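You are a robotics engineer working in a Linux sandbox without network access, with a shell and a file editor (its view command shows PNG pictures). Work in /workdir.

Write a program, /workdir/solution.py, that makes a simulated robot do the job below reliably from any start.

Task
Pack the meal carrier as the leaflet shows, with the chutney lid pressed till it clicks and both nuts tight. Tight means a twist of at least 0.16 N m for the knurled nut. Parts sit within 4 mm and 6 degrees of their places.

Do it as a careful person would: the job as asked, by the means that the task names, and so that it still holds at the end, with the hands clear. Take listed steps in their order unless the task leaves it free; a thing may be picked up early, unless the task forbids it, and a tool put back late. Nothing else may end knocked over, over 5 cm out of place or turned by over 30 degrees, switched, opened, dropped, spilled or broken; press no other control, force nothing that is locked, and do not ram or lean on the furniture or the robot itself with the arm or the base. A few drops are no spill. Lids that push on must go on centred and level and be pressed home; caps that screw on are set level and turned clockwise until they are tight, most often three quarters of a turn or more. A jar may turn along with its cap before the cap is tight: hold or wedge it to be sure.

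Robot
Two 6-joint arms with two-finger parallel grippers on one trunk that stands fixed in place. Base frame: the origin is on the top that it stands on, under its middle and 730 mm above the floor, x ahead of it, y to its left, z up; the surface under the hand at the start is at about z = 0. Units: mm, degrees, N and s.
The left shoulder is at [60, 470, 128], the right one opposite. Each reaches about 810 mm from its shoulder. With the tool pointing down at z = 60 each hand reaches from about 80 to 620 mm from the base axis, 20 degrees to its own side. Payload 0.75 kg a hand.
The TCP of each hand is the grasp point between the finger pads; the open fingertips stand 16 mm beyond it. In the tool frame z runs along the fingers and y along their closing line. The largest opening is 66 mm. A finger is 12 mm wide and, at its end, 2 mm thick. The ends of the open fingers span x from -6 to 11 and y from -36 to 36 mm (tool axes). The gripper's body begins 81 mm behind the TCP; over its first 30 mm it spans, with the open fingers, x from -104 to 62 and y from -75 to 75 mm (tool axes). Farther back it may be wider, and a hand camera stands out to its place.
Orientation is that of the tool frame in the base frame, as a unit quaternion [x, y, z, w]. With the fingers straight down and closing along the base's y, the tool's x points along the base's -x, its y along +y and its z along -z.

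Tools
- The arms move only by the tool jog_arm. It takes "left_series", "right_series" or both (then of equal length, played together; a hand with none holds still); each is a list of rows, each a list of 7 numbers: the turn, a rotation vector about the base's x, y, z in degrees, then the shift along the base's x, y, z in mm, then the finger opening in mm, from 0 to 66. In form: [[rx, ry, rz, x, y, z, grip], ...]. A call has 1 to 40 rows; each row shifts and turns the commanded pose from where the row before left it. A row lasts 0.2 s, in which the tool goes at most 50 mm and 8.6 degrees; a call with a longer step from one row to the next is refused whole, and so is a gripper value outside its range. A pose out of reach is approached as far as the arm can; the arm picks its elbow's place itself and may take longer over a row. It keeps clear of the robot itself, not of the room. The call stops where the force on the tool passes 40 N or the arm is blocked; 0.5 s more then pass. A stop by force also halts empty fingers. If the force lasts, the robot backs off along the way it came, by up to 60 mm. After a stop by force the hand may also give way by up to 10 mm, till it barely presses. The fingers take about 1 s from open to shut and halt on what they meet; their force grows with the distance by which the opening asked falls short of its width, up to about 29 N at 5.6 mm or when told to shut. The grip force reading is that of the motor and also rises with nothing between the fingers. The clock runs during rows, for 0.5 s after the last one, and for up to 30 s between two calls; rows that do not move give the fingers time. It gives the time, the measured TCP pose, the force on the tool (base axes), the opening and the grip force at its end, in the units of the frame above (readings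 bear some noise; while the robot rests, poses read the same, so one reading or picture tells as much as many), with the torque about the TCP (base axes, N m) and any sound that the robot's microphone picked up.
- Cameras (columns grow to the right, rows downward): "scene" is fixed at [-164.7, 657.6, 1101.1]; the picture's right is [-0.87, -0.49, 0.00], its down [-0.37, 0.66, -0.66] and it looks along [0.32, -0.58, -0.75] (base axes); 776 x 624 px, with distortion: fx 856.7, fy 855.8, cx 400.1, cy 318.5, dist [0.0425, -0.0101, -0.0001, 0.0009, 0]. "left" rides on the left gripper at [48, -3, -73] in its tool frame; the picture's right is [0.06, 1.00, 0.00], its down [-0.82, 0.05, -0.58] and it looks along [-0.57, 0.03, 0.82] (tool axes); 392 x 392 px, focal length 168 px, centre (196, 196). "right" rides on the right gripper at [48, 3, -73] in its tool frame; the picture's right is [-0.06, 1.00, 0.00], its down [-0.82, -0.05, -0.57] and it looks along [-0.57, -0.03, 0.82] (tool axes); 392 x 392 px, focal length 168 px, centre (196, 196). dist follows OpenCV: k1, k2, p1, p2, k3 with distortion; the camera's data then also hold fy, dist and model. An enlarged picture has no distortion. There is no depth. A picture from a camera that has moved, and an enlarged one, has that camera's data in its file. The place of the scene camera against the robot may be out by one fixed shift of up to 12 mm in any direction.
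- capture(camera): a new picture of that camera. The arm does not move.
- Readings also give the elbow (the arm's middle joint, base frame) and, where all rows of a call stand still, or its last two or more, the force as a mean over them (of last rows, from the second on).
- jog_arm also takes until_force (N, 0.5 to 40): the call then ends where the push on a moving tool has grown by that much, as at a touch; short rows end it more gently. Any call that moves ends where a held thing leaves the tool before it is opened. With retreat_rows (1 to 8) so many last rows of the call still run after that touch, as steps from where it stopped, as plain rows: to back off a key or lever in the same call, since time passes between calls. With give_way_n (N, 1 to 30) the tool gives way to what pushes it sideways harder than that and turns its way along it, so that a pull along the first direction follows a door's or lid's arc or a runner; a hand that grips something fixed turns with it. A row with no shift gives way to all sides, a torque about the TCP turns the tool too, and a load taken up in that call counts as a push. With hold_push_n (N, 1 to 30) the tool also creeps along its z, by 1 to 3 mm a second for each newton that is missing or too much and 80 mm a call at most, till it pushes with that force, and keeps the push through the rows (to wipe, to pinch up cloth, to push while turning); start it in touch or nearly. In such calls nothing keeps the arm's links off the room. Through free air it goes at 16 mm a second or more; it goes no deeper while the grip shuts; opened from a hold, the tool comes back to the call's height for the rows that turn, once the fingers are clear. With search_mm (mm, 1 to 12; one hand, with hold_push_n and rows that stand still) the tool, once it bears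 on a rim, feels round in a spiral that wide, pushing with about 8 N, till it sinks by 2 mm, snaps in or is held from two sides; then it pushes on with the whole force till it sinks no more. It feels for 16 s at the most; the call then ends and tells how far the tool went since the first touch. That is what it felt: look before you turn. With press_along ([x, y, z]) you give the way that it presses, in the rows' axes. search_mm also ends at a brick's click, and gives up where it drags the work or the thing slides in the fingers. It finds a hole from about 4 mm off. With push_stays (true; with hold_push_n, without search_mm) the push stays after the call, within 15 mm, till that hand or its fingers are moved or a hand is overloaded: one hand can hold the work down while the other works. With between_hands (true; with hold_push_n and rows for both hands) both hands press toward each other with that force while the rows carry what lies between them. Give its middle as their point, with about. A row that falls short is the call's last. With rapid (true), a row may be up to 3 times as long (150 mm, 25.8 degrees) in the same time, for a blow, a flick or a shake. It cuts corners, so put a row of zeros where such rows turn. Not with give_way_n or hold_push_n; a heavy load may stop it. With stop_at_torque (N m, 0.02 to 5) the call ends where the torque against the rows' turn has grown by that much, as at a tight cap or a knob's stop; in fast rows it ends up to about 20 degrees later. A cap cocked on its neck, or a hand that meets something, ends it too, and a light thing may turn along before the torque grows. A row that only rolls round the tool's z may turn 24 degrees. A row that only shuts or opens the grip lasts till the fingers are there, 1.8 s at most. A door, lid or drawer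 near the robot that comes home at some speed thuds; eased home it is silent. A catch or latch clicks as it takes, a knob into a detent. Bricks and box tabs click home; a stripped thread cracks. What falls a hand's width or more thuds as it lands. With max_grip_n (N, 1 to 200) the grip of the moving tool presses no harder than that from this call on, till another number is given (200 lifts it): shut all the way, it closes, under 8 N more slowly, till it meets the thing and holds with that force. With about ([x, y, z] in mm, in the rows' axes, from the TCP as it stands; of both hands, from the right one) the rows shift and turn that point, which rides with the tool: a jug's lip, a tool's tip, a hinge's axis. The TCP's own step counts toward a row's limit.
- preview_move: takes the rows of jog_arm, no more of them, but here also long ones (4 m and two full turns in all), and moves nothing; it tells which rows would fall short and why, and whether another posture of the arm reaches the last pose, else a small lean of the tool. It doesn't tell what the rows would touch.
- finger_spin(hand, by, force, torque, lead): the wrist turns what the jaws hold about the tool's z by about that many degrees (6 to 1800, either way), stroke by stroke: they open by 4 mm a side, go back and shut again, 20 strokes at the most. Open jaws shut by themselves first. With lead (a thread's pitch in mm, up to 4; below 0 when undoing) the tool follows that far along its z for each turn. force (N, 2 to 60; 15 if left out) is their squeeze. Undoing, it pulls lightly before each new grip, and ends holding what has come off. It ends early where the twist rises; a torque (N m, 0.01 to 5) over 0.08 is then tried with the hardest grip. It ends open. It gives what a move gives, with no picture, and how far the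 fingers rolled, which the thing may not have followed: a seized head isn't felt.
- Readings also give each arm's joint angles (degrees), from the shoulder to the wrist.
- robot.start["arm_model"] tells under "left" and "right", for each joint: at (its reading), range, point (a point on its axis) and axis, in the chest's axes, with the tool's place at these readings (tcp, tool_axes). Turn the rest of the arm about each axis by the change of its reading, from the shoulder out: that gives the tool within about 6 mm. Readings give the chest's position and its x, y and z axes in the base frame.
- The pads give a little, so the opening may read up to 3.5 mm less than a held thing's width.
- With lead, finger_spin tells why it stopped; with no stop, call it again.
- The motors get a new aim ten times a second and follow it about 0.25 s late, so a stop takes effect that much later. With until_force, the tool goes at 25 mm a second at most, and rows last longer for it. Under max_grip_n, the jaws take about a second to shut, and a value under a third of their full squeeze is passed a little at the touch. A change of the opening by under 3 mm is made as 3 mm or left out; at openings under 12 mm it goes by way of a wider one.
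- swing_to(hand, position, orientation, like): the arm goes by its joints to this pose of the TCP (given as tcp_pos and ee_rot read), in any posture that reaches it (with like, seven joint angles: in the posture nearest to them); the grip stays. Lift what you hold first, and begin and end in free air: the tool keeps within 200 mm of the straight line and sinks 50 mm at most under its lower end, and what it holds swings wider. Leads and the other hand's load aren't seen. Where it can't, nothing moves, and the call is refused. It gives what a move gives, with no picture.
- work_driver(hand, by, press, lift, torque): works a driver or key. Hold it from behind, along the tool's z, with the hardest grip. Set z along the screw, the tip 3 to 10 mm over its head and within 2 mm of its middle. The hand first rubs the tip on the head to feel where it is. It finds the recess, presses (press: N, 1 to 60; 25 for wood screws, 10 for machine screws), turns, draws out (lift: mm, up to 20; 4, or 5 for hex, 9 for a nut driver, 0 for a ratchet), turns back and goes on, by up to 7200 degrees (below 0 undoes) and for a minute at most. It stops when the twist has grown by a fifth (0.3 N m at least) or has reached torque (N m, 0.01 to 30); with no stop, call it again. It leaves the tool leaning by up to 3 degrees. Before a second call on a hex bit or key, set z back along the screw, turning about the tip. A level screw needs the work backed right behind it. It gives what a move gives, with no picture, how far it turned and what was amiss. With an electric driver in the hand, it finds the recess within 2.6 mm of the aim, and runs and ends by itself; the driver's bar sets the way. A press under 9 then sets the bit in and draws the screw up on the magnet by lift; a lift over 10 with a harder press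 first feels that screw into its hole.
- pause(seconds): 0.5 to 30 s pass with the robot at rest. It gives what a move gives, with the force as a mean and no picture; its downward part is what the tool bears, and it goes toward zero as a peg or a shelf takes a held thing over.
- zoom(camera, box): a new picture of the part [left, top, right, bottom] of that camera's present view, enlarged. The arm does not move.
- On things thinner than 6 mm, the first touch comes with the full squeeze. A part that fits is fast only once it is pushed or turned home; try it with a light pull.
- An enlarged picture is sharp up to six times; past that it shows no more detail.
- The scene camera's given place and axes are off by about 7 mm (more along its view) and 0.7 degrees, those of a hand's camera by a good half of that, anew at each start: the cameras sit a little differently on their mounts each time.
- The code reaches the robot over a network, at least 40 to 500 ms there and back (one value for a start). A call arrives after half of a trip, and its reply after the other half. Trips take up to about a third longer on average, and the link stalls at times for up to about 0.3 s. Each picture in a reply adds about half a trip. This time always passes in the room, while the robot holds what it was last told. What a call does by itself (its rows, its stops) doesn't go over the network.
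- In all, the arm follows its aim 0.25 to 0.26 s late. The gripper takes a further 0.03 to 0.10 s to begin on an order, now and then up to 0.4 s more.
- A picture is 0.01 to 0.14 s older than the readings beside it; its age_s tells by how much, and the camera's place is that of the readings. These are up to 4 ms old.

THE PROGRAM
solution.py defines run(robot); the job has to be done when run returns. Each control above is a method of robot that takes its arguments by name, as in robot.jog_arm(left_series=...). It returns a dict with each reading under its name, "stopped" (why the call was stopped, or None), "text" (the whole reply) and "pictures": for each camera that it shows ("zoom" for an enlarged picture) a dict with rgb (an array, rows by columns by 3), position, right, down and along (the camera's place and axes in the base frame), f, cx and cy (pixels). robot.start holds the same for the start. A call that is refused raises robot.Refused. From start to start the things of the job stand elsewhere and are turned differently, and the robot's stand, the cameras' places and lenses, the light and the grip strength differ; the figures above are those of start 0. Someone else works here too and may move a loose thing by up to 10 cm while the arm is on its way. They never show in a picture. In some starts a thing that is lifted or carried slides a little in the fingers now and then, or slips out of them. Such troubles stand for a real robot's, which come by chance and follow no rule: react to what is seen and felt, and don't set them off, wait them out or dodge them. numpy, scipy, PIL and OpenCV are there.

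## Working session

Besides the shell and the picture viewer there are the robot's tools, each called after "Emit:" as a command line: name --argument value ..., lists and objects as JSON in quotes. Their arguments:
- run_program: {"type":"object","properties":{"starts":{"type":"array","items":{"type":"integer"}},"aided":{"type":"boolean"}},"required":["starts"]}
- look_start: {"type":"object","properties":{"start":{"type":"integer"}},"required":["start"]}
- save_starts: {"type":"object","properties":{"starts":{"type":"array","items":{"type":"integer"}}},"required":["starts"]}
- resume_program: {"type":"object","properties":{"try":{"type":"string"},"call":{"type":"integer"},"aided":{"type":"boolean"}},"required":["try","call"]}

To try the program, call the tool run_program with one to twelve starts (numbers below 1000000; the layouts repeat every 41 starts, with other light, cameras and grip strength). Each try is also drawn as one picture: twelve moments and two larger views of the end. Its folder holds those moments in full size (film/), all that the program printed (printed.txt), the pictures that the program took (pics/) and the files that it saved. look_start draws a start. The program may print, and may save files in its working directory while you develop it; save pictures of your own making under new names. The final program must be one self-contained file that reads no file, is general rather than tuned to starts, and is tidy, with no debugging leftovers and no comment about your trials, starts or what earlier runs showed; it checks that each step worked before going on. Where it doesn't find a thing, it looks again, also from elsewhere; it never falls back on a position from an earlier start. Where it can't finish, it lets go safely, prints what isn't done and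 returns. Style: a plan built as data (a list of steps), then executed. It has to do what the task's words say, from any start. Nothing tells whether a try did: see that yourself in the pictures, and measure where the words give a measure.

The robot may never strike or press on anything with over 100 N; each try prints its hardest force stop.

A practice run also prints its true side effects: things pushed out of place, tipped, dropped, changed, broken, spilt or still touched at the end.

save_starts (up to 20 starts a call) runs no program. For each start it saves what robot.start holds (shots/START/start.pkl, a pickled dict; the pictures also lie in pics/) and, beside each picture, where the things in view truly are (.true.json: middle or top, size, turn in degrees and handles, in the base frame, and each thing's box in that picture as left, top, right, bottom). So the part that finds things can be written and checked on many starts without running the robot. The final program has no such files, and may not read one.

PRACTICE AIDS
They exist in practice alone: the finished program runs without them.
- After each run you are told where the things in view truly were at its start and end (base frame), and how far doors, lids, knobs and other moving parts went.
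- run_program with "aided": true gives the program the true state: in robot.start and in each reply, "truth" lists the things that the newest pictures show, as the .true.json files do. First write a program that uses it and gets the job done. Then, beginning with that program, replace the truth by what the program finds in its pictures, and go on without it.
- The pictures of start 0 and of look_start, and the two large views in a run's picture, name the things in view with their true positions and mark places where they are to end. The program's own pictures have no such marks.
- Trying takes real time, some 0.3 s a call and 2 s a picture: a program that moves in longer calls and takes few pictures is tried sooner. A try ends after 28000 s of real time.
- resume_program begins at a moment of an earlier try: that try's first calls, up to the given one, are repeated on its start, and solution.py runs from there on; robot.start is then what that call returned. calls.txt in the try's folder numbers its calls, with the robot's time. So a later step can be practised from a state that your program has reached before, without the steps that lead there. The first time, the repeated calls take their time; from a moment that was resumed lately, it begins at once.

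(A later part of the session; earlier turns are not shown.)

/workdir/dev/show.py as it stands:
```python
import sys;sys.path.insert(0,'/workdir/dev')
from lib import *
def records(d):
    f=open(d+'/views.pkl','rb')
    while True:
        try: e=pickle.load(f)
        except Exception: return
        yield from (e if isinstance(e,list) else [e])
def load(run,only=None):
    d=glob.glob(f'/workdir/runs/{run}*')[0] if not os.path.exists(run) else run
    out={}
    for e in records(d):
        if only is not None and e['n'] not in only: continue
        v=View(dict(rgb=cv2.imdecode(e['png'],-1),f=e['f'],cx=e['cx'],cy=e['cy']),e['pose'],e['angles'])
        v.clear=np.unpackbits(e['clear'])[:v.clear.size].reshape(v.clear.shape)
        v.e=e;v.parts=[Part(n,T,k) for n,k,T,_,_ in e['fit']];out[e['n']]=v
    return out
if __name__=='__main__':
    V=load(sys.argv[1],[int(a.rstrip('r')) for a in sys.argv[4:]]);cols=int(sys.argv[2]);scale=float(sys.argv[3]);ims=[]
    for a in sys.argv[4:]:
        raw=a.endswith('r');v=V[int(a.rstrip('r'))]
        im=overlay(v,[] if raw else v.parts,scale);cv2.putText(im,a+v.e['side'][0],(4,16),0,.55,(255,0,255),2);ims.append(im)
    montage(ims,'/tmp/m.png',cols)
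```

Emit:
run_program --starts '[24,61,62,63,64,65,66,67,68,69]' --aided true

```text
start 24: the program ran to its end; ended at 1125 s after 597 calls; force stops 0; side effects: none; picture: runs/029_start24/film.png
truly, at the start (base frame, mm): meal carrier frame middle [355.0, -66.0, 84.0], turned -70.0 degrees; rice meal tin middle [263.0, 245.0, 25.0], turned -93.0 degrees; lentil meal tin middle [246.0, -375.0, 25.0], turned -90.0 degrees; date meal tin middle [413.0, 237.0, 25.0], turned -93.0 degrees; chutney pot middle [326.0, 107.0, 17.0], turned -93.0 degrees; meal carrier lid middle [380.0, -375.0, 12.0], turned -90.0 degrees; carrying handle middle [474.0, -360.0, 28.0], turned -90.0 degrees; carrier spoon middle [430.0, 96.0, 67.0], turned -93.0 degrees; chutney lid middle [226.0, 112.0, 12.0], turned -93.0 degrees; knurled nut middle [250.0, -240.0, 12.0], turned -90.0 degrees; knurled nut middle [350.0, -240.0, 12.0], turned -90.0 degrees; meal tin tray middle [336.0, 206.0, 17.0], turned -93.0 degrees; carrier parts tray middle [340.0, -340.0, 6.0], turned -90.0 degrees; meal carrier leaflet middle [620.0, -39.0, 133.0], turned -88.0 degrees
truly, at the end (base frame, mm): meal carrier frame middle [224.0, -24.0, 84.0], turned -179.0 degrees; rice meal tin middle [224.0, -36.0, 26.0], turned 1.0 degrees; lentil meal tin middle [225.0, -37.0, 68.0], turned -179.0 degrees; date meal tin middle [224.0, -38.0, 110.0], turned 1.0 degrees; meal carrier lid middle [226.0, -36.0, 139.0], turned 1.0 degrees; carrying handle middle [225.0, -38.0, 171.0], turned -179.0 degrees; carrier spoon middle [223.0, 36.0, 68.0], turned 180.0 degrees; knurled nut middle [296.0, -35.0, 160.0], turned -142.0 degrees; knurled nut middle [153.0, -39.0, 160.0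], turned -138.0 degrees; meal tin tray middle [336.0, 207.0, 17.0], turned -93.0 degrees; carrier parts tray middle [340.0, -340.0, 6.0], turned -90.0 degrees
The meal carrier is packed.
calls 597 pics 204 cpu 144

start 61: the program ran to its end; ended at 1132 s after 616 calls; force stops 0; side effects: none; picture: runs/029_start61/film.png
truly, at the start (base frame, mm): meal carrier frame middle [354.0, -68.0, 84.0], turned -82.0 degrees; rice meal tin middle [241.0, 234.0, 25.0], turned -87.0 degrees; lentil meal tin middle [231.0, -366.0, 25.0], turned -95.0 degrees; date meal tin middle [391.0, 242.0, 25.0], turned -87.0 degrees; chutney pot middle [318.0, 103.0, 17.0], turned -87.0 degrees; meal carrier lid middle [365.0, -377.0, 12.0], turned -95.0 degrees; carrying handle middle [460.0, -370.0, 28.0], turned -95.0 degrees; carrier spoon middle [423.0, 103.0, 67.0], turned -87.0 degrees; chutney lid middle [219.0, 97.0, 12.0], turned -87.0 degrees; knurled nut middle [247.0, -232.0, 12.0], turned -95.0 degrees; knurled nut middle [346.0, -240.0, 12.0], turned -95.0 degrees; meal tin tray middle [318.0, 203.0, 17.0], turned -87.0 degrees; carrier parts tray middle [328.0, -339.0, 6.0], turned -95.0 degrees; meal carrier leaflet middle [629.0, -30.0, 133.0], turned -92.0 degrees
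truly, at the end (base frame, mm): meal carrier frame middle [225.0, -32.0, 84.0], turned 179.0 degrees; rice meal tin middle [225.0, -45.0, 26.0], turned -1.0 degrees; lentil meal tin middle [224.0, -45.0, 68.0], turned 179.0 degrees; date meal tin middle [225.0, -45.0, 110.0], turned -1.0 degrees; meal carrier lid middle [225.0, -45.0, 139.0], turned -1.0 degrees; carrying handle middle [226.0, -45.0, 171.0], turned 179.0 degrees; carrier spoon middle [226.0, 27.0, 68.0], turned 177.0 degrees; knurled nut middle [153.0, -45.0, 160.0], turned -158.0 degrees; knurled nut middle [297.0, -47.0, 160.0], turned -147.0 degrees; meal tin tray middle [318.0, 203.0, 17.0], turned -87.0 degrees; carrier parts tray middle [328.0, -339.0, 6.0], turned -95.0 degrees
The meal carrier is packed.
calls 616 pics 209 cpu 147

start 62: the program ran to its end; ended at 1184 s after 600 calls; force stops 0; side effects: none; picture: runs/029_start62/film.png
truly, at the start (base frame, mm): meal carrier frame middle [369.0, -50.0, 84.0], turned -105.0 degrees; rice meal tin middle [251.0, 248.0, 25.0], turned -91.0 degrees; lentil meal tin middle [248.0, -351.0, 25.0], turned -91.0 degrees; date meal tin middle [401.0, 245.0, 25.0], turned -91.0 degrees; chutney pot middle [318.0, 112.0, 17.0], turned -91.0 degrees; meal carrier lid middle [382.0, -353.0, 12.0], turned -91.0 degrees; carrying handle middle [476.0, -339.0, 28.0], turned -91.0 degrees; carrier spoon middle [423.0, 104.0, 67.0], turned -91.0 degrees; chutney lid middle [218.0, 114.0, 12.0], turned -91.0 degrees; knurled nut middle [254.0, -216.0, 12.0], turned -91.0 degrees; knurled nut middle [354.0, -218.0, 12.0], turned -91.0 degrees; meal tin tray middle [325.0, 212.0, 17.0], turned -91.0 degrees; carrier parts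 tray middle [342.0, -317.0, 6.0], turned -91.0 degrees; meal carrier leaflet middle [634.0, -59.0, 133.0], turned -90.0 degrees
truly, at the end (base frame, mm): meal carrier frame middle [233.0, -34.0, 84.0], turned 178.0 degrees; rice meal tin middle [233.0, -47.0, 26.0], turned -2.0 degrees; lentil meal tin middle [232.0, -47.0, 68.0], turned 178.0 degrees; date meal tin middle [232.0, -48.0, 110.0], turned -2.0 degrees; meal carrier lid middle [234.0, -46.0, 139.0], turned -2.0 degrees; carrying handle middle [232.0, -47.0, 171.0], turned 177.0 degrees; carrier spoon middle [235.0, 25.0, 68.0], turned 177.0 degrees; knurled nut middle [305.0, -50.0, 160.0], turned -145.0 degrees; knurled nut middle [161.0, -45.0, 160.0], turned -128.0 degrees; meal tin tray middle [325.0, 212.0, 17.0], turned -91.0 degrees; carrier parts tray middle [342.0, -317.0, 6.0], turned -91.0 degrees
The meal carrier is packed.
calls 600 pics 203 cpu 135

start 63: the program ran to its end; ended at 1085 s after 576 calls; force stops 0; side effects: none; picture: runs/029_start63/film.png
truly, at the start (base frame, mm): meal carrier frame middle [357.0, -62.0, 84.0], turned -98.0 degrees; rice meal tin middle [241.0, 246.0, 25.0], turned -92.0 degrees; lentil meal tin middle [241.0, -356.0, 25.0], turned -91.0 degrees; date meal tin middle [391.0, 239.0, 25.0], turned -92.0 degrees; chutney pot middle [305.0, 108.0, 17.0], turned -92.0 degrees; meal carrier lid middle [375.0, -359.0, 12.0], turned -91.0 degrees; carrying handle middle [470.0, -346.0, 28.0], turned -91.0 degrees; carrier spoon middle [410.0, 98.0, 67.0], turned -92.0 degrees; chutney lid middle [205.0, 112.0, 12.0], turned -92.0 degrees; knurled nut middle [248.0, -222.0, 12.0], turned -91.0 degrees; knurled nut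 middle [348.0, -223.0, 12.0], turned -91.0 degrees; carrier parts tray middle [336.0, -323.0, 6.0], turned -91.0 degrees; meal tin tray middle [314.0, 207.0, 17.0], turned -92.0 degrees; meal carrier leaflet middle [624.0, -56.0, 133.0], turned -87.0 degrees
truly, at the end (base frame, mm): meal carrier frame middle [231.0, -31.0, 84.0], turned 180.0 degrees; rice meal tin middle [230.0, -44.0, 26.0], turned 0.0 degrees; lentil meal tin middle [231.0, -45.0, 68.0], turned 180.0 degrees; date meal tin middle [230.0, -46.0, 110.0], turned 0.0 degrees; meal carrier lid middle [231.0, -45.0, 139.0], turned 0.0 degrees; carrying handle middle [230.0, -45.0, 171.0], turned 180.0 degrees; carrier spoon middle [231.0, 27.0, 68.0], turned 178.0 degrees; knurled nut middle [302.0, -45.0, 160.0], turned -140.0 degrees; knurled nut middle [158.0, -45.0, 160.0], turned -140.0 degrees; meal tin tray middle [314.0, 207.0, 17.0], turned -92.0 degrees; carrier parts tray middle [336.0, -323.0, 6.0], turned -91.0 degrees
The meal carrier is packed.
calls 576 pics 205 cpu 139

start 64: the program ran to its end; ended at 444 s after 188 calls; force stops 0; side effects: none; picture: runs/029_start64/film.png
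truly, at the start (base frame, mm): meal carrier frame middle [347.0, -62.0, 84.0], turned -81.0 degrees; rice meal tin middle [246.0, 247.0, 25.0], turned -86.0 degrees; lentil meal tin middle [244.0, -364.0, 25.0], turned -91.0 degrees; date meal tin middle [396.0, 258.0, 25.0], turned -86.0 degrees; chutney pot middle [325.0, 118.0, 17.0], turned -86.0 degrees; meal carrier lid middle [378.0, -367.0, 12.0], turned -91.0 degrees; carrying handle middle [472.0, -355.0, 28.0], turned -91.0 degrees; carrier spoon middle [430.0, 120.0, 67.0], turned -86.0 degrees; chutney lid middle [225.0, 111.0, 12.0], turned -86.0 degrees; knurled nut middle [251.0, -229.0, 12.0], turned -91.0 degrees; knurled nut middle [351.0, -232.0, 12.0], turned -91.0 degrees; carrier parts tray middle [339.0, -331.0, 6.0], turned -91.0 degrees; meal tin tray middle [323.0, 218.0, 17.0], turned -86.0 degrees; meal carrier leaflet middle [618.0, -85.0, 133.0], turned -91.0 degrees
truly, at the end (base frame, mm): meal carrier frame middle [223.0, -21.0, 84.0], turned 174.0 degrees; rice meal tin middle [221.0, -33.0, 26.0], turned -6.0 degrees; lentil meal tin middle [222.0, -35.0, 68.0], turned 173.0 degrees; date meal tin middle [393.0, 257.0, 25.0], turned -95.0 degrees; chutney pot middle [325.0, 118.0, 17.0], turned -86.0 degrees; meal carrier lid middle [378.0, -367.0, 12.0], turned -91.0 degrees; carrying handle middle [472.0, -355.0, 28.0], turned -91.0 degrees; carrier spoon middle [430.0, 120.0, 67.0], turned -86.0 degrees; chutney lid middle [225.0, 111.0, 12.0], turned -86.0 degrees; knurled nut middle [251.0, -229.0, 12.0], turned -91.0 degrees; knurled nut middle [351.0, -232.0, 12.0], turned -91.0 degrees; meal tin tray middle [323.0, 218.0, 17.0], turned -86.0 degrees; carrier parts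 tray middle [339.0, -331.0, 6.0], turned -91.0 degrees; meal carrier leaflet middle [618.0, -85.0, 133.0], turned -91.0 degrees
put on date tin: the date tin is not where it was expected
put on date tin: the date tin is not where it was expected
put on date tin: the date tin is not where it was expected
put on date tin: the date tin is not where it was expected
put on date tin: the date tin is not where it was expected
put on date tin: the date tin is not where it was expected
Not done: put on date tin; put on chutney pot; put on chutney lid; press chutney lid; put on carrier lid; put on handle; put on first nut; screw down first nut; put on second nut; screw down second nut; put on spoon
calls 188 pics 78 cpu 98

start 65: the program ran to its end; ended at 1005 s after 579 calls; force stops 0; side effects: none; picture: runs/029_start65/film.png
truly, at the start (base frame, mm): meal carrier frame middle [355.0, -66.0, 84.0], turned -70.0 degrees; rice meal tin middle [263.0, 245.0, 25.0], turned -93.0 degrees; lentil meal tin middle [246.0, -375.0, 25.0], turned -90.0 degrees; date meal tin middle [413.0, 237.0, 25.0], turned -93.0 degrees; chutney pot middle [326.0, 107.0, 17.0], turned -93.0 degrees; meal carrier lid middle [380.0, -375.0, 12.0], turned -90.0 degrees; carrying handle middle [474.0, -360.0, 28.0], turned -90.0 degrees; carrier spoon middle [430.0, 96.0, 67.0], turned -93.0 degrees; chutney lid middle [226.0, 112.0, 12.0], turned -93.0 degrees; knurled nut middle [250.0, -240.0, 12.0], turned -90.0 degrees; knurled nut middle [350.0, -240.0, 12.0], turned -90.0 degrees; carrier parts tray middle [340.0, -340.0, 6.0], turned -90.0 degrees
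truly, at the end (base frame, mm): meal carrier frame middle [225.0, -25.0, 84.0], turned -179.0 degrees; rice meal tin middle [225.0, -37.0, 26.0], turned 1.0 degrees; lentil meal tin middle [225.0, -39.0, 68.0], turned -179.0 degrees; date meal tin middle [225.0, -39.0, 110.0], turned 1.0 degrees; meal carrier lid middle [224.0, -40.0, 139.0], turned 1.0 degrees; carrying handle middle [225.0, -39.0, 171.0], turned -178.0 degrees; carrier spoon middle [223.0, 34.0, 68.0], turned 179.0 degrees; knurled nut middle [153.0, -40.0, 160.0], turned 163.0 degrees; knurled nut middle [297.0, -37.0, 160.0], turned -139.0 degrees; meal tin tray middle [336.0, 207.0, 17.0], turned -93.0 degrees; carrier parts tray middle [340.0, -340.0, 6.0], turned -90.0 degrees
The meal carrier is packed.
calls 579 pics 206 cpu 140

start 66: the program ran to its end; ended at 1140 s after 574 calls; force stops 0; side effects: none; picture: runs/029_start66/film.png
truly, at the start (base frame, mm): meal carrier frame middle [354.0, -67.0, 84.0], turned -105.0 degrees; rice meal tin middle [268.0, 239.0, 25.0], turned -93.0 degrees; lentil meal tin middle [246.0, -375.0, 25.0], turned -90.0 degrees; date meal tin middle [418.0, 232.0, 25.0], turned -93.0 degrees; chutney pot middle [332.0, 101.0, 17.0], turned -93.0 degrees; meal carrier lid middle [380.0, -375.0, 12.0], turned -90.0 degrees; carrying handle middle [474.0, -360.0, 28.0], turned -90.0 degrees; carrier spoon middle [436.0, 91.0, 67.0], turned -93.0 degrees; chutney lid middle [232.0, 106.0, 12.0], turned -93.0 degrees; knurled nut middle [250.0, -240.0, 12.0], turned -90.0 degrees; knurled nut middle [350.0, -240.0, 12.0], turned -90.0 degrees; meal tin tray middle [342.0, 201.0, 17.0], turned -93.0 degrees; meal carrier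 leaflet middle [623.0, -69.0, 133.0], turned -90.0 degrees; carrier parts tray middle [340.0, -340.0, 6.0], turned -90.0 degrees
truly, at the end (base frame, mm): meal carrier frame middle [237.0, -39.0, 84.0], turned 179.0 degrees; rice meal tin middle [236.0, -53.0, 26.0], turned -2.0 degrees; lentil meal tin middle [236.0, -53.0, 68.0], turned 178.0 degrees; date meal tin middle [236.0, -52.0, 110.0], turned -1.0 degrees; chutney pot middle [237.0, -52.0, 106.0], turned -64.0 degrees; meal carrier lid middle [237.0, -54.0, 139.0], turned -1.0 degrees; carrying handle middle [237.0, -52.0, 171.0], turned 179.0 degrees; carrier spoon middle [238.0, 20.0, 68.0], turned 178.0 degrees; chutney lid middle [237.0, -53.0, 123.0], turned -125.0 degrees; knurled nut middle [309.0, -54.0, 160.0], turned -140.0 degrees; knurled nut middle [165.0, -51.0, 160.0], turned -131.0 degrees; meal tin tray middle [341.0, 201.0, 17.0], turned -93.0 degrees; carrier parts tray middle [340.0, -340.0, 6.0], turned -90.0 degrees; meal carrier leaflet middle [623.0, -69.0, 133.0], turned -90.0 degrees
The meal carrier is packed.
calls 574 pics 203 cpu 140

start 67: the program ran to its end; ended at 1020 s after 571 calls; force stops 0; side effects: none; picture: runs/029_start67/film.png
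truly, at the start (base frame, mm): meal carrier frame middle [347.0, -65.0, 84.0], turned -101.0 degrees; rice meal tin middle [222.0, 240.0, 25.0], turned -81.0 degrees; lentil meal tin middle [241.0, -369.0, 25.0], turned -90.0 degrees; date meal tin middle [370.0, 264.0, 25.0], turned -81.0 degrees; chutney pot middle [313.0, 118.0, 17.0], turned -81.0 degrees; meal carrier lid middle [375.0, -369.0, 12.0], turned -90.0 degrees; carrying handle middle [469.0, -354.0, 28.0], turned -90.0 degrees; carrier spoon middle [417.0, 130.0, 67.0], turned -81.0 degrees; chutney lid middle [214.0, 102.0, 12.0], turned -81.0 degrees; knurled nut middle [245.0, -234.0, 12.0], turned -90.0 degrees; knurled nut middle [345.0, -234.0, 12.0], turned -90.0 degrees; carrier parts tray middle [335.0, -334.0, 6.0], turned -90.0 degrees; meal tin tray middle [302.0, 217.0, 17.0], turned -81.0 degrees; meal carrier leaflet middle [612.0, -62.0, 133.0], turned -92.0 degrees
truly, at the end (base frame, mm): meal carrier frame middle [236.0, -28.0, 84.0], turned -180.0 degrees; rice meal tin middle [236.0, -40.0, 26.0], turned 0.0 degrees; lentil meal tin middle [235.0, -40.0, 68.0], turned -180.0 degrees; date meal tin middle [236.0, -42.0, 110.0], turned 0.0 degrees; meal carrier lid middle [236.0, -42.0, 139.0], turned 0.0 degrees; carrying handle middle [237.0, -41.0, 171.0], turned 180.0 degrees; carrier spoon middle [236.0, 32.0, 68.0], turned -179.0 degrees; knurled nut middle [308.0, -41.0, 160.0], turned 160.0 degrees; knurled nut middle [164.0, -41.0, 160.0], turned -143.0 degrees; meal tin tray middle [302.0, 217.0, 17.0], turned -81.0 degrees; carrier parts tray middle [335.0, -334.0, 6.0], turned -90.0 degrees; meal carrier leaflet middle [612.0, -62.0, 133.0], turned -92.0 degrees
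The meal carrier is packed.
calls 571 pics 197 cpu 138

start 68: the program ran to its end; ended at 1005 s after 597 calls; force stops 0; side effects: none; picture: runs/029_start68/film.png
truly, at the start (base frame, mm): meal carrier frame middle [355.0, -17.0, 84.0], turned -92.0 degrees; rice meal tin middle [265.0, 305.0, 25.0], turned -90.0 degrees; lentil meal tin middle [249.0, -322.0, 25.0], turned -90.0 degrees; date meal tin middle [415.0, 305.0, 25.0], turned -90.0 degrees; chutney pot middle [335.0, 170.0, 17.0], turned -90.0 degrees; meal carrier lid middle [383.0, -322.0, 12.0], turned -90.0 degrees; carrying handle middle [477.0, -307.0, 28.0], turned -90.0 degrees; carrier spoon middle [440.0, 165.0, 67.0], turned -90.0 degrees; chutney lid middle [235.0, 170.0, 12.0], turned -90.0 degrees; knurled nut middle [253.0, -187.0, 12.0], turned -90.0 degrees; knurled nut middle [353.0, -187.0, 12.0], turned -90.0 degrees; carrier parts tray middle [343.0, -287.0, 6.0], turned -90.0 degrees; meal tin tray middle [340.0, 270.0, 17.0], turned -90.0 degrees; meal carrier leaflet middle [615.0, 25.0, 133.0], turned -91.0 degrees
truly, at the end (base frame, mm): meal carrier frame middle [228.0, -26.0, 84.0], turned 180.0 degrees; rice meal tin middle [227.0, -39.0, 26.0], turned 0.0 degrees; lentil meal tin middle [228.0, -40.0, 68.0], turned 180.0 degrees; date meal tin middle [227.0, -38.0, 110.0], turned -1.0 degrees; meal carrier lid middle [229.0, -38.0, 139.0], turned 0.0 degrees; carrying handle middle [228.0, -39.0, 171.0], turned 179.0 degrees; carrier spoon middle [228.0, 32.0, 68.0], turned 180.0 degrees; knurled nut middle [156.0, -39.0, 160.0], turned -112.0 degrees; knurled nut middle [300.0, -40.0, 160.0], turned -140.0 degrees; carrier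 parts tray middle [343.0, -287.0, 6.0], turned -90.0 degrees; meal tin tray middle [340.0, 270.0, 17.0], turned -90.0 degrees; meal carrier leaflet middle [615.0, 25.0, 133.0], turned -91.0 degrees
The meal carrier is packed.
calls 597 pics 207 cpu 138

start 69: the program ran to its end; ended at 1017 s after 578 calls; force stops 0; side effects: none; picture: runs/029_start69/film.png
truly, at the start (base frame, mm): meal carrier frame middle [370.0, -63.0, 84.0], turned -111.0 degrees; rice meal tin middle [265.0, 255.0, 25.0], turned -90.0 degrees; lentil meal tin middle [246.0, -375.0, 25.0], turned -90.0 degrees; date meal tin middle [415.0, 255.0, 25.0], turned -90.0 degrees; chutney pot middle [335.0, 120.0, 17.0], turned -90.0 degrees; meal carrier lid middle [380.0, -375.0, 12.0], turned -90.0 degrees; carrying handle middle [474.0, -360.0, 28.0], turned -90.0 degrees; carrier spoon middle [440.0, 115.0, 67.0], turned -90.0 degrees; chutney lid middle [235.0, 120.0, 12.0], turned -90.0 degrees; knurled nut middle [250.0, -240.0, 12.0], turned -90.0 degrees; knurled nut middle [350.0, -240.0, 12.0], turned -90.0 degrees; meal tin tray middle [340.0, 220.0, 17.0], turned -90.0 degrees; carrier parts tray middle [340.0, -340.0, 6.0], turned -90.0 degrees; meal carrier leaflet middle [622.0, -49.0, 133.0], turned -92.0 degrees
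truly, at the end (base frame, mm): meal carrier frame middle [219.0, -26.0, 84.0], turned -179.0 degrees; rice meal tin middle [219.0, -39.0, 26.0], turned 1.0 degrees; lentil meal tin middle [220.0, -41.0, 68.0], turned -179.0 degrees; date meal tin middle [219.0, -40.0, 110.0], turned 2.0 degrees; meal carrier lid middle [219.0, -41.0, 139.0], turned 1.0 degrees; carrying handle middle [221.0, -40.0, 171.0], turned -179.0 degrees; carrier spoon middle [218.0, 33.0, 68.0], turned -179.0 degrees; knurled nut middle [292.0, -38.0, 160.0], turned -141.0 degrees; knurled nut middle [148.0, -42.0, 160.0], turned -109.0 degrees; meal tin tray middle [340.0, 220.0, 17.0], turned -90.0 degrees; carrier parts tray middle [340.0, -340.0, 6.0], turned -90.0 degrees
The meal carrier is packed.
calls 578 pics 199 cpu 136
```

```bash
cd /workdir; grep -n "STEP" runs/029_start64/log.txt | head; awk '/=== STEP 5/{f=1} f' runs/029_start64/log.txt | cut -c1-260 | head -60
```

```text
1:=== STEP 0 survey  from call 0 cpu 0 wall 0 rss 99
21:=== STEP 1 survey  from call 9 cpu 12 wall 81 rss 254
42:=== STEP 2 set out frame from call 18 cpu 49 wall 210 rss 293
71:=== STEP 3 put on rice tin from call 39 cpu 50 wall 329 rss 293
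155:=== STEP 4 put on lentil tin from call 82 cpu 58 wall 469 rss 293
232:=== STEP 5 put on date tin from call 122 cpu 65 wall 601 rss 293
303:=== STEP 5 put on date tin from call 162 cpu 79 wall 772 rss 293
313:=== STEP 5 put on date tin from call 167 cpu 83 wall 806 rss 293
323:=== STEP 5 put on date tin from call 172 cpu 87 wall 845 rss 293
332:=== STEP 5 put on date tin from call 176 cpu 91 wall 868 rss 293
=== STEP 5 put on date tin from call 122 cpu 65 wall 601 rss 293
grip date tin [449.5 262.7  50. ] tilt [0. 0.] yaw 94.3 crowding 0.00 effort 0.61
 #123 t=296 jog l 18  [448.9, 257.7, 142.3] F [0.1, 0.5, -1.4] w 66.1 0.1   
 #124 zoom left [34, 0, 249, 215] 
locate date tin True l:datetin=0.79/597 rot [ 0.  0. -0.] mm [-1.1 -0.1  0.2] at [397.6 261.8   4.2] tilt [0. 0.] yaw -85.7
 #125 t=299 jog l 7  [444.0, 256.8, 80.2] F [1.1, -0.9, -0.6] w 22.4 0.1   
 #126 t=300 jog l 5  [445.3, 257.4, 84.5] F [2.8, -2.9, 0.8] w 22.4 0.1   
reach 2 calls within 2 miss [ 0.   0.4  0.6 -0.7] lean 0.4
 #127 zoom left [0, 0, 273, 273] 
locate date tin True l:datetin=0.72/492 rot [ 0.   0.  -0.3] mm [-0.2  0.   0.3] at [397.3 261.8   4.5] tilt [0. 0.] yaw -86.0
 #128 t=304 jog l 8  [443.7, 258.5, 46.7] F [1.3, -0.6, -0.8] w 22.4 0.0   
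 #129 t=306 jog l 4  [446.0, 258.5, 49.2] F [3.8, -2.2, -0.6] w 22.4 0.1   
reach 2 calls within 1.2 miss [-0.1 -0.6 -0.5 -0.1] lean 0.7
 #130 zoom left [0, 0, 316, 316] 
locate date tin True l:datetin=0.76/365 rot [0.  0.  0.5] mm [ 0.8 -0.4 -0.3] at [398.1 261.4   4.2] tilt [0. 0.] yaw -85.5
reach 0 calls within 1.2 miss [ 0.5  0.2 -0.5 -0.4] lean 0.7
 #131 t=308 jog l 2 {'max_grip_n': 200} [445.8, 258.4, 49.2] F [4.4, -1.9, 0.4] w 3.0 32.3   [0.06, 0.17, -0.02]
 #132 t=310 jog l 8  [446.6, 257.7, 82.9] F [2.3, -2.2, -1.5] w 3.0 32.9   
 #133 t=318 jog l 31  [230.0, 8.1, 226.6] F [2.0, -6.8, 1.3] w 2.7 33.5   
 #134 zoom right [111, 36, 276, 201] 
 #135 zoom left [0, 0, 278, 278] 
watch date tin [  1.2   0.1 174.4] tilt [0.2 4.2] yaw 179.3 | r:frame=0.88/396 r:ricetin=0.82/201 r:lentiltin=0.87/430 r:datetin=0.80/513 l:frame=0.76/141 l:ricetin=0.84/60 l:lentiltin=0.88/96 l:datetin=0.66/427
      truth [  1.    2.4 170. ] tilt 4 yaw 174.0
      l rot [0.6 0.5 0.1] mm [-1.1  1.2 -4.9] r rot [ 0.   0.2 -0. ] mm [-1.  -0.8 -1.4] slip rot [ 1.6  0.6 -0.5] mm [-2.8  1.1 -4.5]
 #136 t=322 jog l 5  [231.9, 10.1, 194.9] F [-0.2, 0.7, -2.7] w 2.7 33.4   
 #137 t=323 jog l 4  [230.6, 12.7, 194.2] F [0.8, -1.6, -0.5] w 2.7 32.9   
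 #138 t=325 jog l 3  [231.0, 11.6, 194.0] F [0.9, -3.0, -1.0] w 2.7 33.3   
reach 2 calls within 0.6 miss [ 0.1 -0.3  0.3 -1. ] lean 0.9
 #139 zoom right [119, 35, 269, 185] 
 #140 zoom left [0, 0, 273, 273] 
watch date tin [  0.3  -1.  144.4] tilt [-0.5  1. ] yaw 174.6 | r:frame=0.88/424 r:ricetin=0.85/215 r:lentiltin=0.86/393 r:datetin=0.85/605 l:frame=0.78/144 l:ricetin=0.84/77 l:lentiltin=0.82/122 l:datetin=0.66/436
      truth [  0.    0.4 142. ] tilt 1 yaw 174.0
      l rot [-0.  -0.1 -0.1] mm [ 0.3 -0.7  0. ] r rot [ 0.1  0.  -0. ] mm [-0.1 -0.1  0. ] slip rot [ 0.1  0.2 -5.4] mm [-0.2  0.1 -0.1]
 #141 t=329 jog l 6  [226.2, 12.8, 193.4] F [-1.2, 5.9, -4.9] w 2.7 33.1   
 #142 t=330 jog l 3  [226.3, 12.2, 194.5] F [-0.5, -1.7, -0.9] w 2.7 32.9   
 #143 t=332 jog l 4  [225.9, 11.8, 191.2] F [0.1, -1.3, -1.6] w 2.7 32.7   
reach 3 calls within 0.6 miss [ 0.1  0.1 -0.   1. ] lean 0.0
 #144 zoom right [120, 35, 268, 183] 
 #145 zoom left [0, 0, 272, 272] 
watch date tin [  0.1  -0.1 142.3] tilt [ 0.2 -0.1] yaw 179.9 | r:frame=0.86/426 r:ricetin=0.81/219 r:lentiltin=0.86/398 r:datetin=0.83/615 l:frame=0.77/152 l:ricetin=0.81/78 l:lentiltin=0.83/144 l:datetin=0.68/436
      truth [  0.    0.4 142. ] tilt 0 yaw -180.0
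      l rot [ 0.1  0.2 -0. ] mm [-0.2 -0.   0.2] r rot [0.  0.  0.1] mm [ 0.1 -0.2  0.3] slip rot [ 0.   0.  -0.1] mm [-0.1 -0.  -0.1]
 #146 t=337 jog l 7  [225.2, 12.5, 171.1] F [-0.8, 0.5, -3.2] w 2.7 32.9   
 #147 zoom right [124, 35, 263, 174] 
 #148 zoom left [0, 0, 282, 282] 
watch date tin [  0.9  -1.7 122.1] tilt [-0.1  0.4] yaw 179.8 | r:frame=0.86/453 r:ricetin=0.82/233 r:lentiltin=0.87/388 r:datetin=0.82/643 l:frame=0.76/154 l:ricetin=0.79/87 l:lentiltin=0.79/111 l:datetin=0.68/421
      truth [  1.   -0.6 121. ] tilt 1 yaw -180.0
      l rot [-0.  -0.   0.1] mm [ 0.  -0.8 -0.3] r rot [ 0. -0. -0.] mm [-0.   0.1 -0.1] slip rot [0.2 0.  0. ] mm [-0.   0.1 -0. ]
 #149 t=341 jog l 3  [226.4, 11.2, 172.0] F [0.8, -2.1, -0.2] w 2.7 32.6   
reach 1 calls within 1.2 miss [-0.1 -0.7 -0.  -1.4] lean 0.4
 #150 t=344 jog l 8  [226.6, 10.3, 151.6] F [-0.5, 1.8, 7.8] w 6.5 33.4   
 #151 zoom right [126, 35, 257, 166] 
 #152 zoom left [0, 0, 305, 305] 
watch date tin [ -0.3  12.4 126.7] tilt [  0.5 -22.6] yaw 176.6 | r:frame=0.88/484 r:ricetin=0.84/252 r:lentiltin=0.90/423 r:datetin=0.73/494 l:frame=0.79/150 l:ricetin=0.82/90 l:lentiltin=0.74/161 l:datetin=0.60/280
      truth [ -1.    4.4 106. ] tilt 23 yaw -180.0
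      l rot [-0.2  0.3 -0.1] mm [0.4 1.  0. ] r rot [ 0.  0. -0.] mm [ 0.  -0.1  0. ] slip rot [-22.   -0.4  -4. ] mm [-0.4 -9.2 22.4]
 #153 t=351 jog l 17  [215.8, 17.9, 185.5] F [1.0, -4.9, -3.0] w 2.7 32.7   
 #154 t=352 jog l 8  [215.7, 18.0, 185.9] F [0.4, -4.2, -4.6] w 2.7 32.2  ['left hand out of reach, approached as far as the arm can: row 1 (row 1: joint 5 at its end (1 is at the shoulder); short by 3.0 mm and 0.0 degrees)'] 
 #155 t=353 jog l 8  [215.2, 17.7, 186.4] F [3.3, -15.1, 1.4] w 2.7 33.0  ['left hand out of reach, approached as far as the arm can: row 2 (row 2: joint 5 at its end (1 is at the shoulder); short by 7.0 mm and 0.0 degrees)'] 
 #156 t=358 jog l 16  [226.7, 13.8, 215.0] F [-0.3, 1.3, -4.2] w 2.7 32.7   
```

View /workdir/runs/029_start64/film.png

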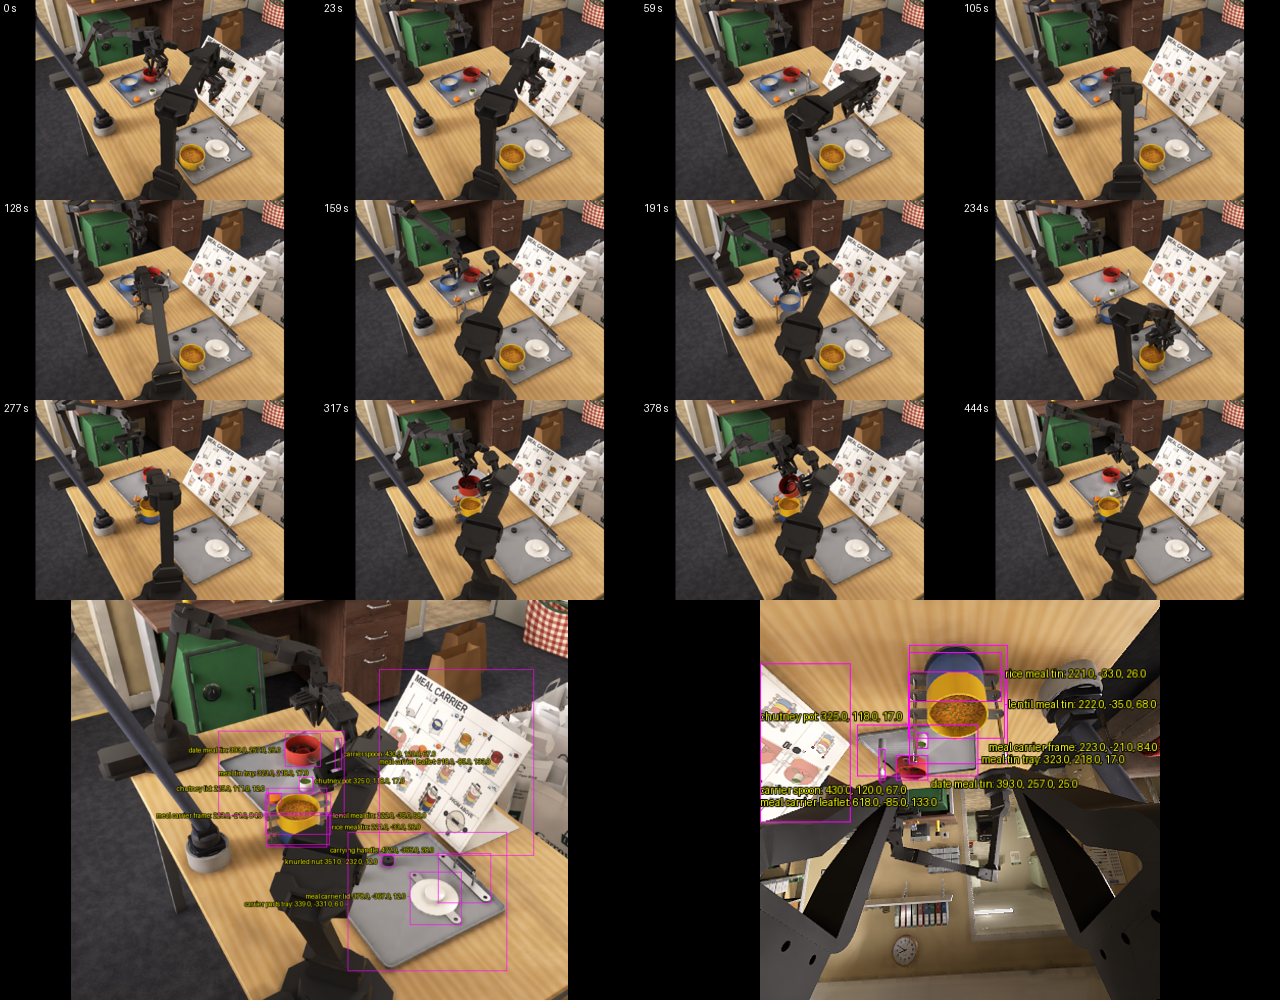

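```bash
cd /workdir && awk '/=== STEP 5/{f=1} f' runs/029_start64/log.txt | cut -c1-260 | sed -n 60,95p; python dev/show.py 029_start64 4 1.2 147 148 151 152 151r 152r $(awk '/=== STEP 5/{f=1} f' runs/029_start64/log.txt | grep -o "#1[56][0-9] zoom" | sed -n 3,8p | tr -d '#zom ' | tr '\n' ' ')
```

```text
 #156 t=358 jog l 16  [226.7, 13.8, 215.0] F [-0.3, 1.3, -4.2] w 2.7 32.7   
 #157 t=360 jog l 9  [222.9, 9.8, 202.3] F [0.1, 0.0, -3.8] w 2.7 33.1   
 #158 t=362 jog l 3  [224.7, 8.6, 209.2] F [1.9, -6.3, 0.9] w 2.7 32.8   
 #159 t=363 jog l 3  [224.0, 9.3, 209.4] F [1.6, -7.5, 0.4] w 2.7 33.0   
reach 7 calls within 0.6 miss [ 0.  -0.  -0.2 -7. ] lean 7.8
 #160 t=367 jog l 16  [220.5, 11.6, 151.5] F [-0.6, -2.8, 6.2] w 3.0 33.0   
 #161 zoom right [127, 35, 258, 166] 
 #162 zoom left [0, 0, 324, 324] 
watch date tin [  1.8   1.7 112. ] tilt [ 1.9 -7.9] yaw -178.9 | r:frame=0.90/478 r:ricetin=0.87/256 r:lentiltin=0.78/388 r:datetin=0.26/594 l:frame=0.43/83 l:ricetin=0.38/50 l:lentiltin=0.35/46 l:datetin=0.40/263
      truth [-11.4  -0.7  49. ] tilt 34 yaw -180.0
TROUBLE Lost('the date tin is not where it was expected')
RECOVER
=== STEP 5 put on date tin from call 162 cpu 79 wall 772 rss 293
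 #163 t=375 jog l 8  [222.0, 12.0, 182.6] F [-1.2, 4.9, -5.0] w 2.7 33.3   
 #164 t=378 jog l 40  [223.9, 8.0, 225.0] F [-1.1, 6.8, -3.7] w 2.7 32.9  ['left hand out of reach, approached as far as the arm can: row 9 (row 9: joint 5 at its end (1 is at the shoulder); short by 4.0 mm and 3.0 degrees)'] 
 #165 t=380 jog l 6  [222.0, 4.5, 219.6] F [2.9, -9.9, 0.2] w 2.7 33.0   
 #166 zoom right [119, 37, 280, 198] 
 #167 zoom left [0, 0, 295, 295] 
watch date tin [  7.2   2.8 176.5] tilt [ 2.6 -4. ] yaw 171.3 | r:frame=0.88/403 r:ricetin=0.84/206 r:lentiltin=0.79/434 r:datetin=0.29/427 l:frame=0.40/72 l:ricetin=0.31/43 l:lentiltin=0.36/37 l:datetin=0.41/278
      truth [ -7.    4.8 108. ] tilt 36 yaw 167.0
TROUBLE Lost('the date tin is not where it was expected')
RECOVER
=== STEP 5 put on date tin from call 167 cpu 83 wall 806 rss 293
 #168 t=387 jog l 4  [221.3, 5.9, 227.2] F [0.0, 3.0, -3.9] w 2.7 33.4   
 #169 t=396 jog l 40  [229.2, -87.0, 224.2] F [1.7, -5.5, 0.4] w 2.7 33.1   
 #170 t=396 jog l 1  [229.4, -85.9, 236.0] F [-2.0, 5.0, -3.8] w 2.7 32.7   
 #171 zoom right [111, 38, 284, 211] 
 #172 zoom left [0, 0, 294, 294] 
watch date tin [  0.6  -5.1 190.3] tilt [-2.2  2.9] yaw -0.2 | r:frame=0.87/370 r:ricetin=0.85/190 r:lentiltin=0.86/406 r:datetin=0.25/396 l:frame=0.31/36 l:lentiltin=0.27/65 l:datetin=0.32/265
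      truth [  4.1  14.  119. ] tilt 37 yaw -2.0
TROUBLE Lost('the date tin is not where it was expected')
RECOVER
=== STEP 5 put on date tin from call 172 cpu 87 wall 845 rss 293
 #173 t=403 jog l 3  [229.5, -88.6, 222.8] F [-2.6, 4.6, -4.2] w 2.7 33.4   
 #174 t=404 jog l 5  [228.4, -87.8, 214.2] F [3.1, -10.8, 1.2] w 2.7 33.4   
 #175 zoom right [117, 37, 277, 197] 
```

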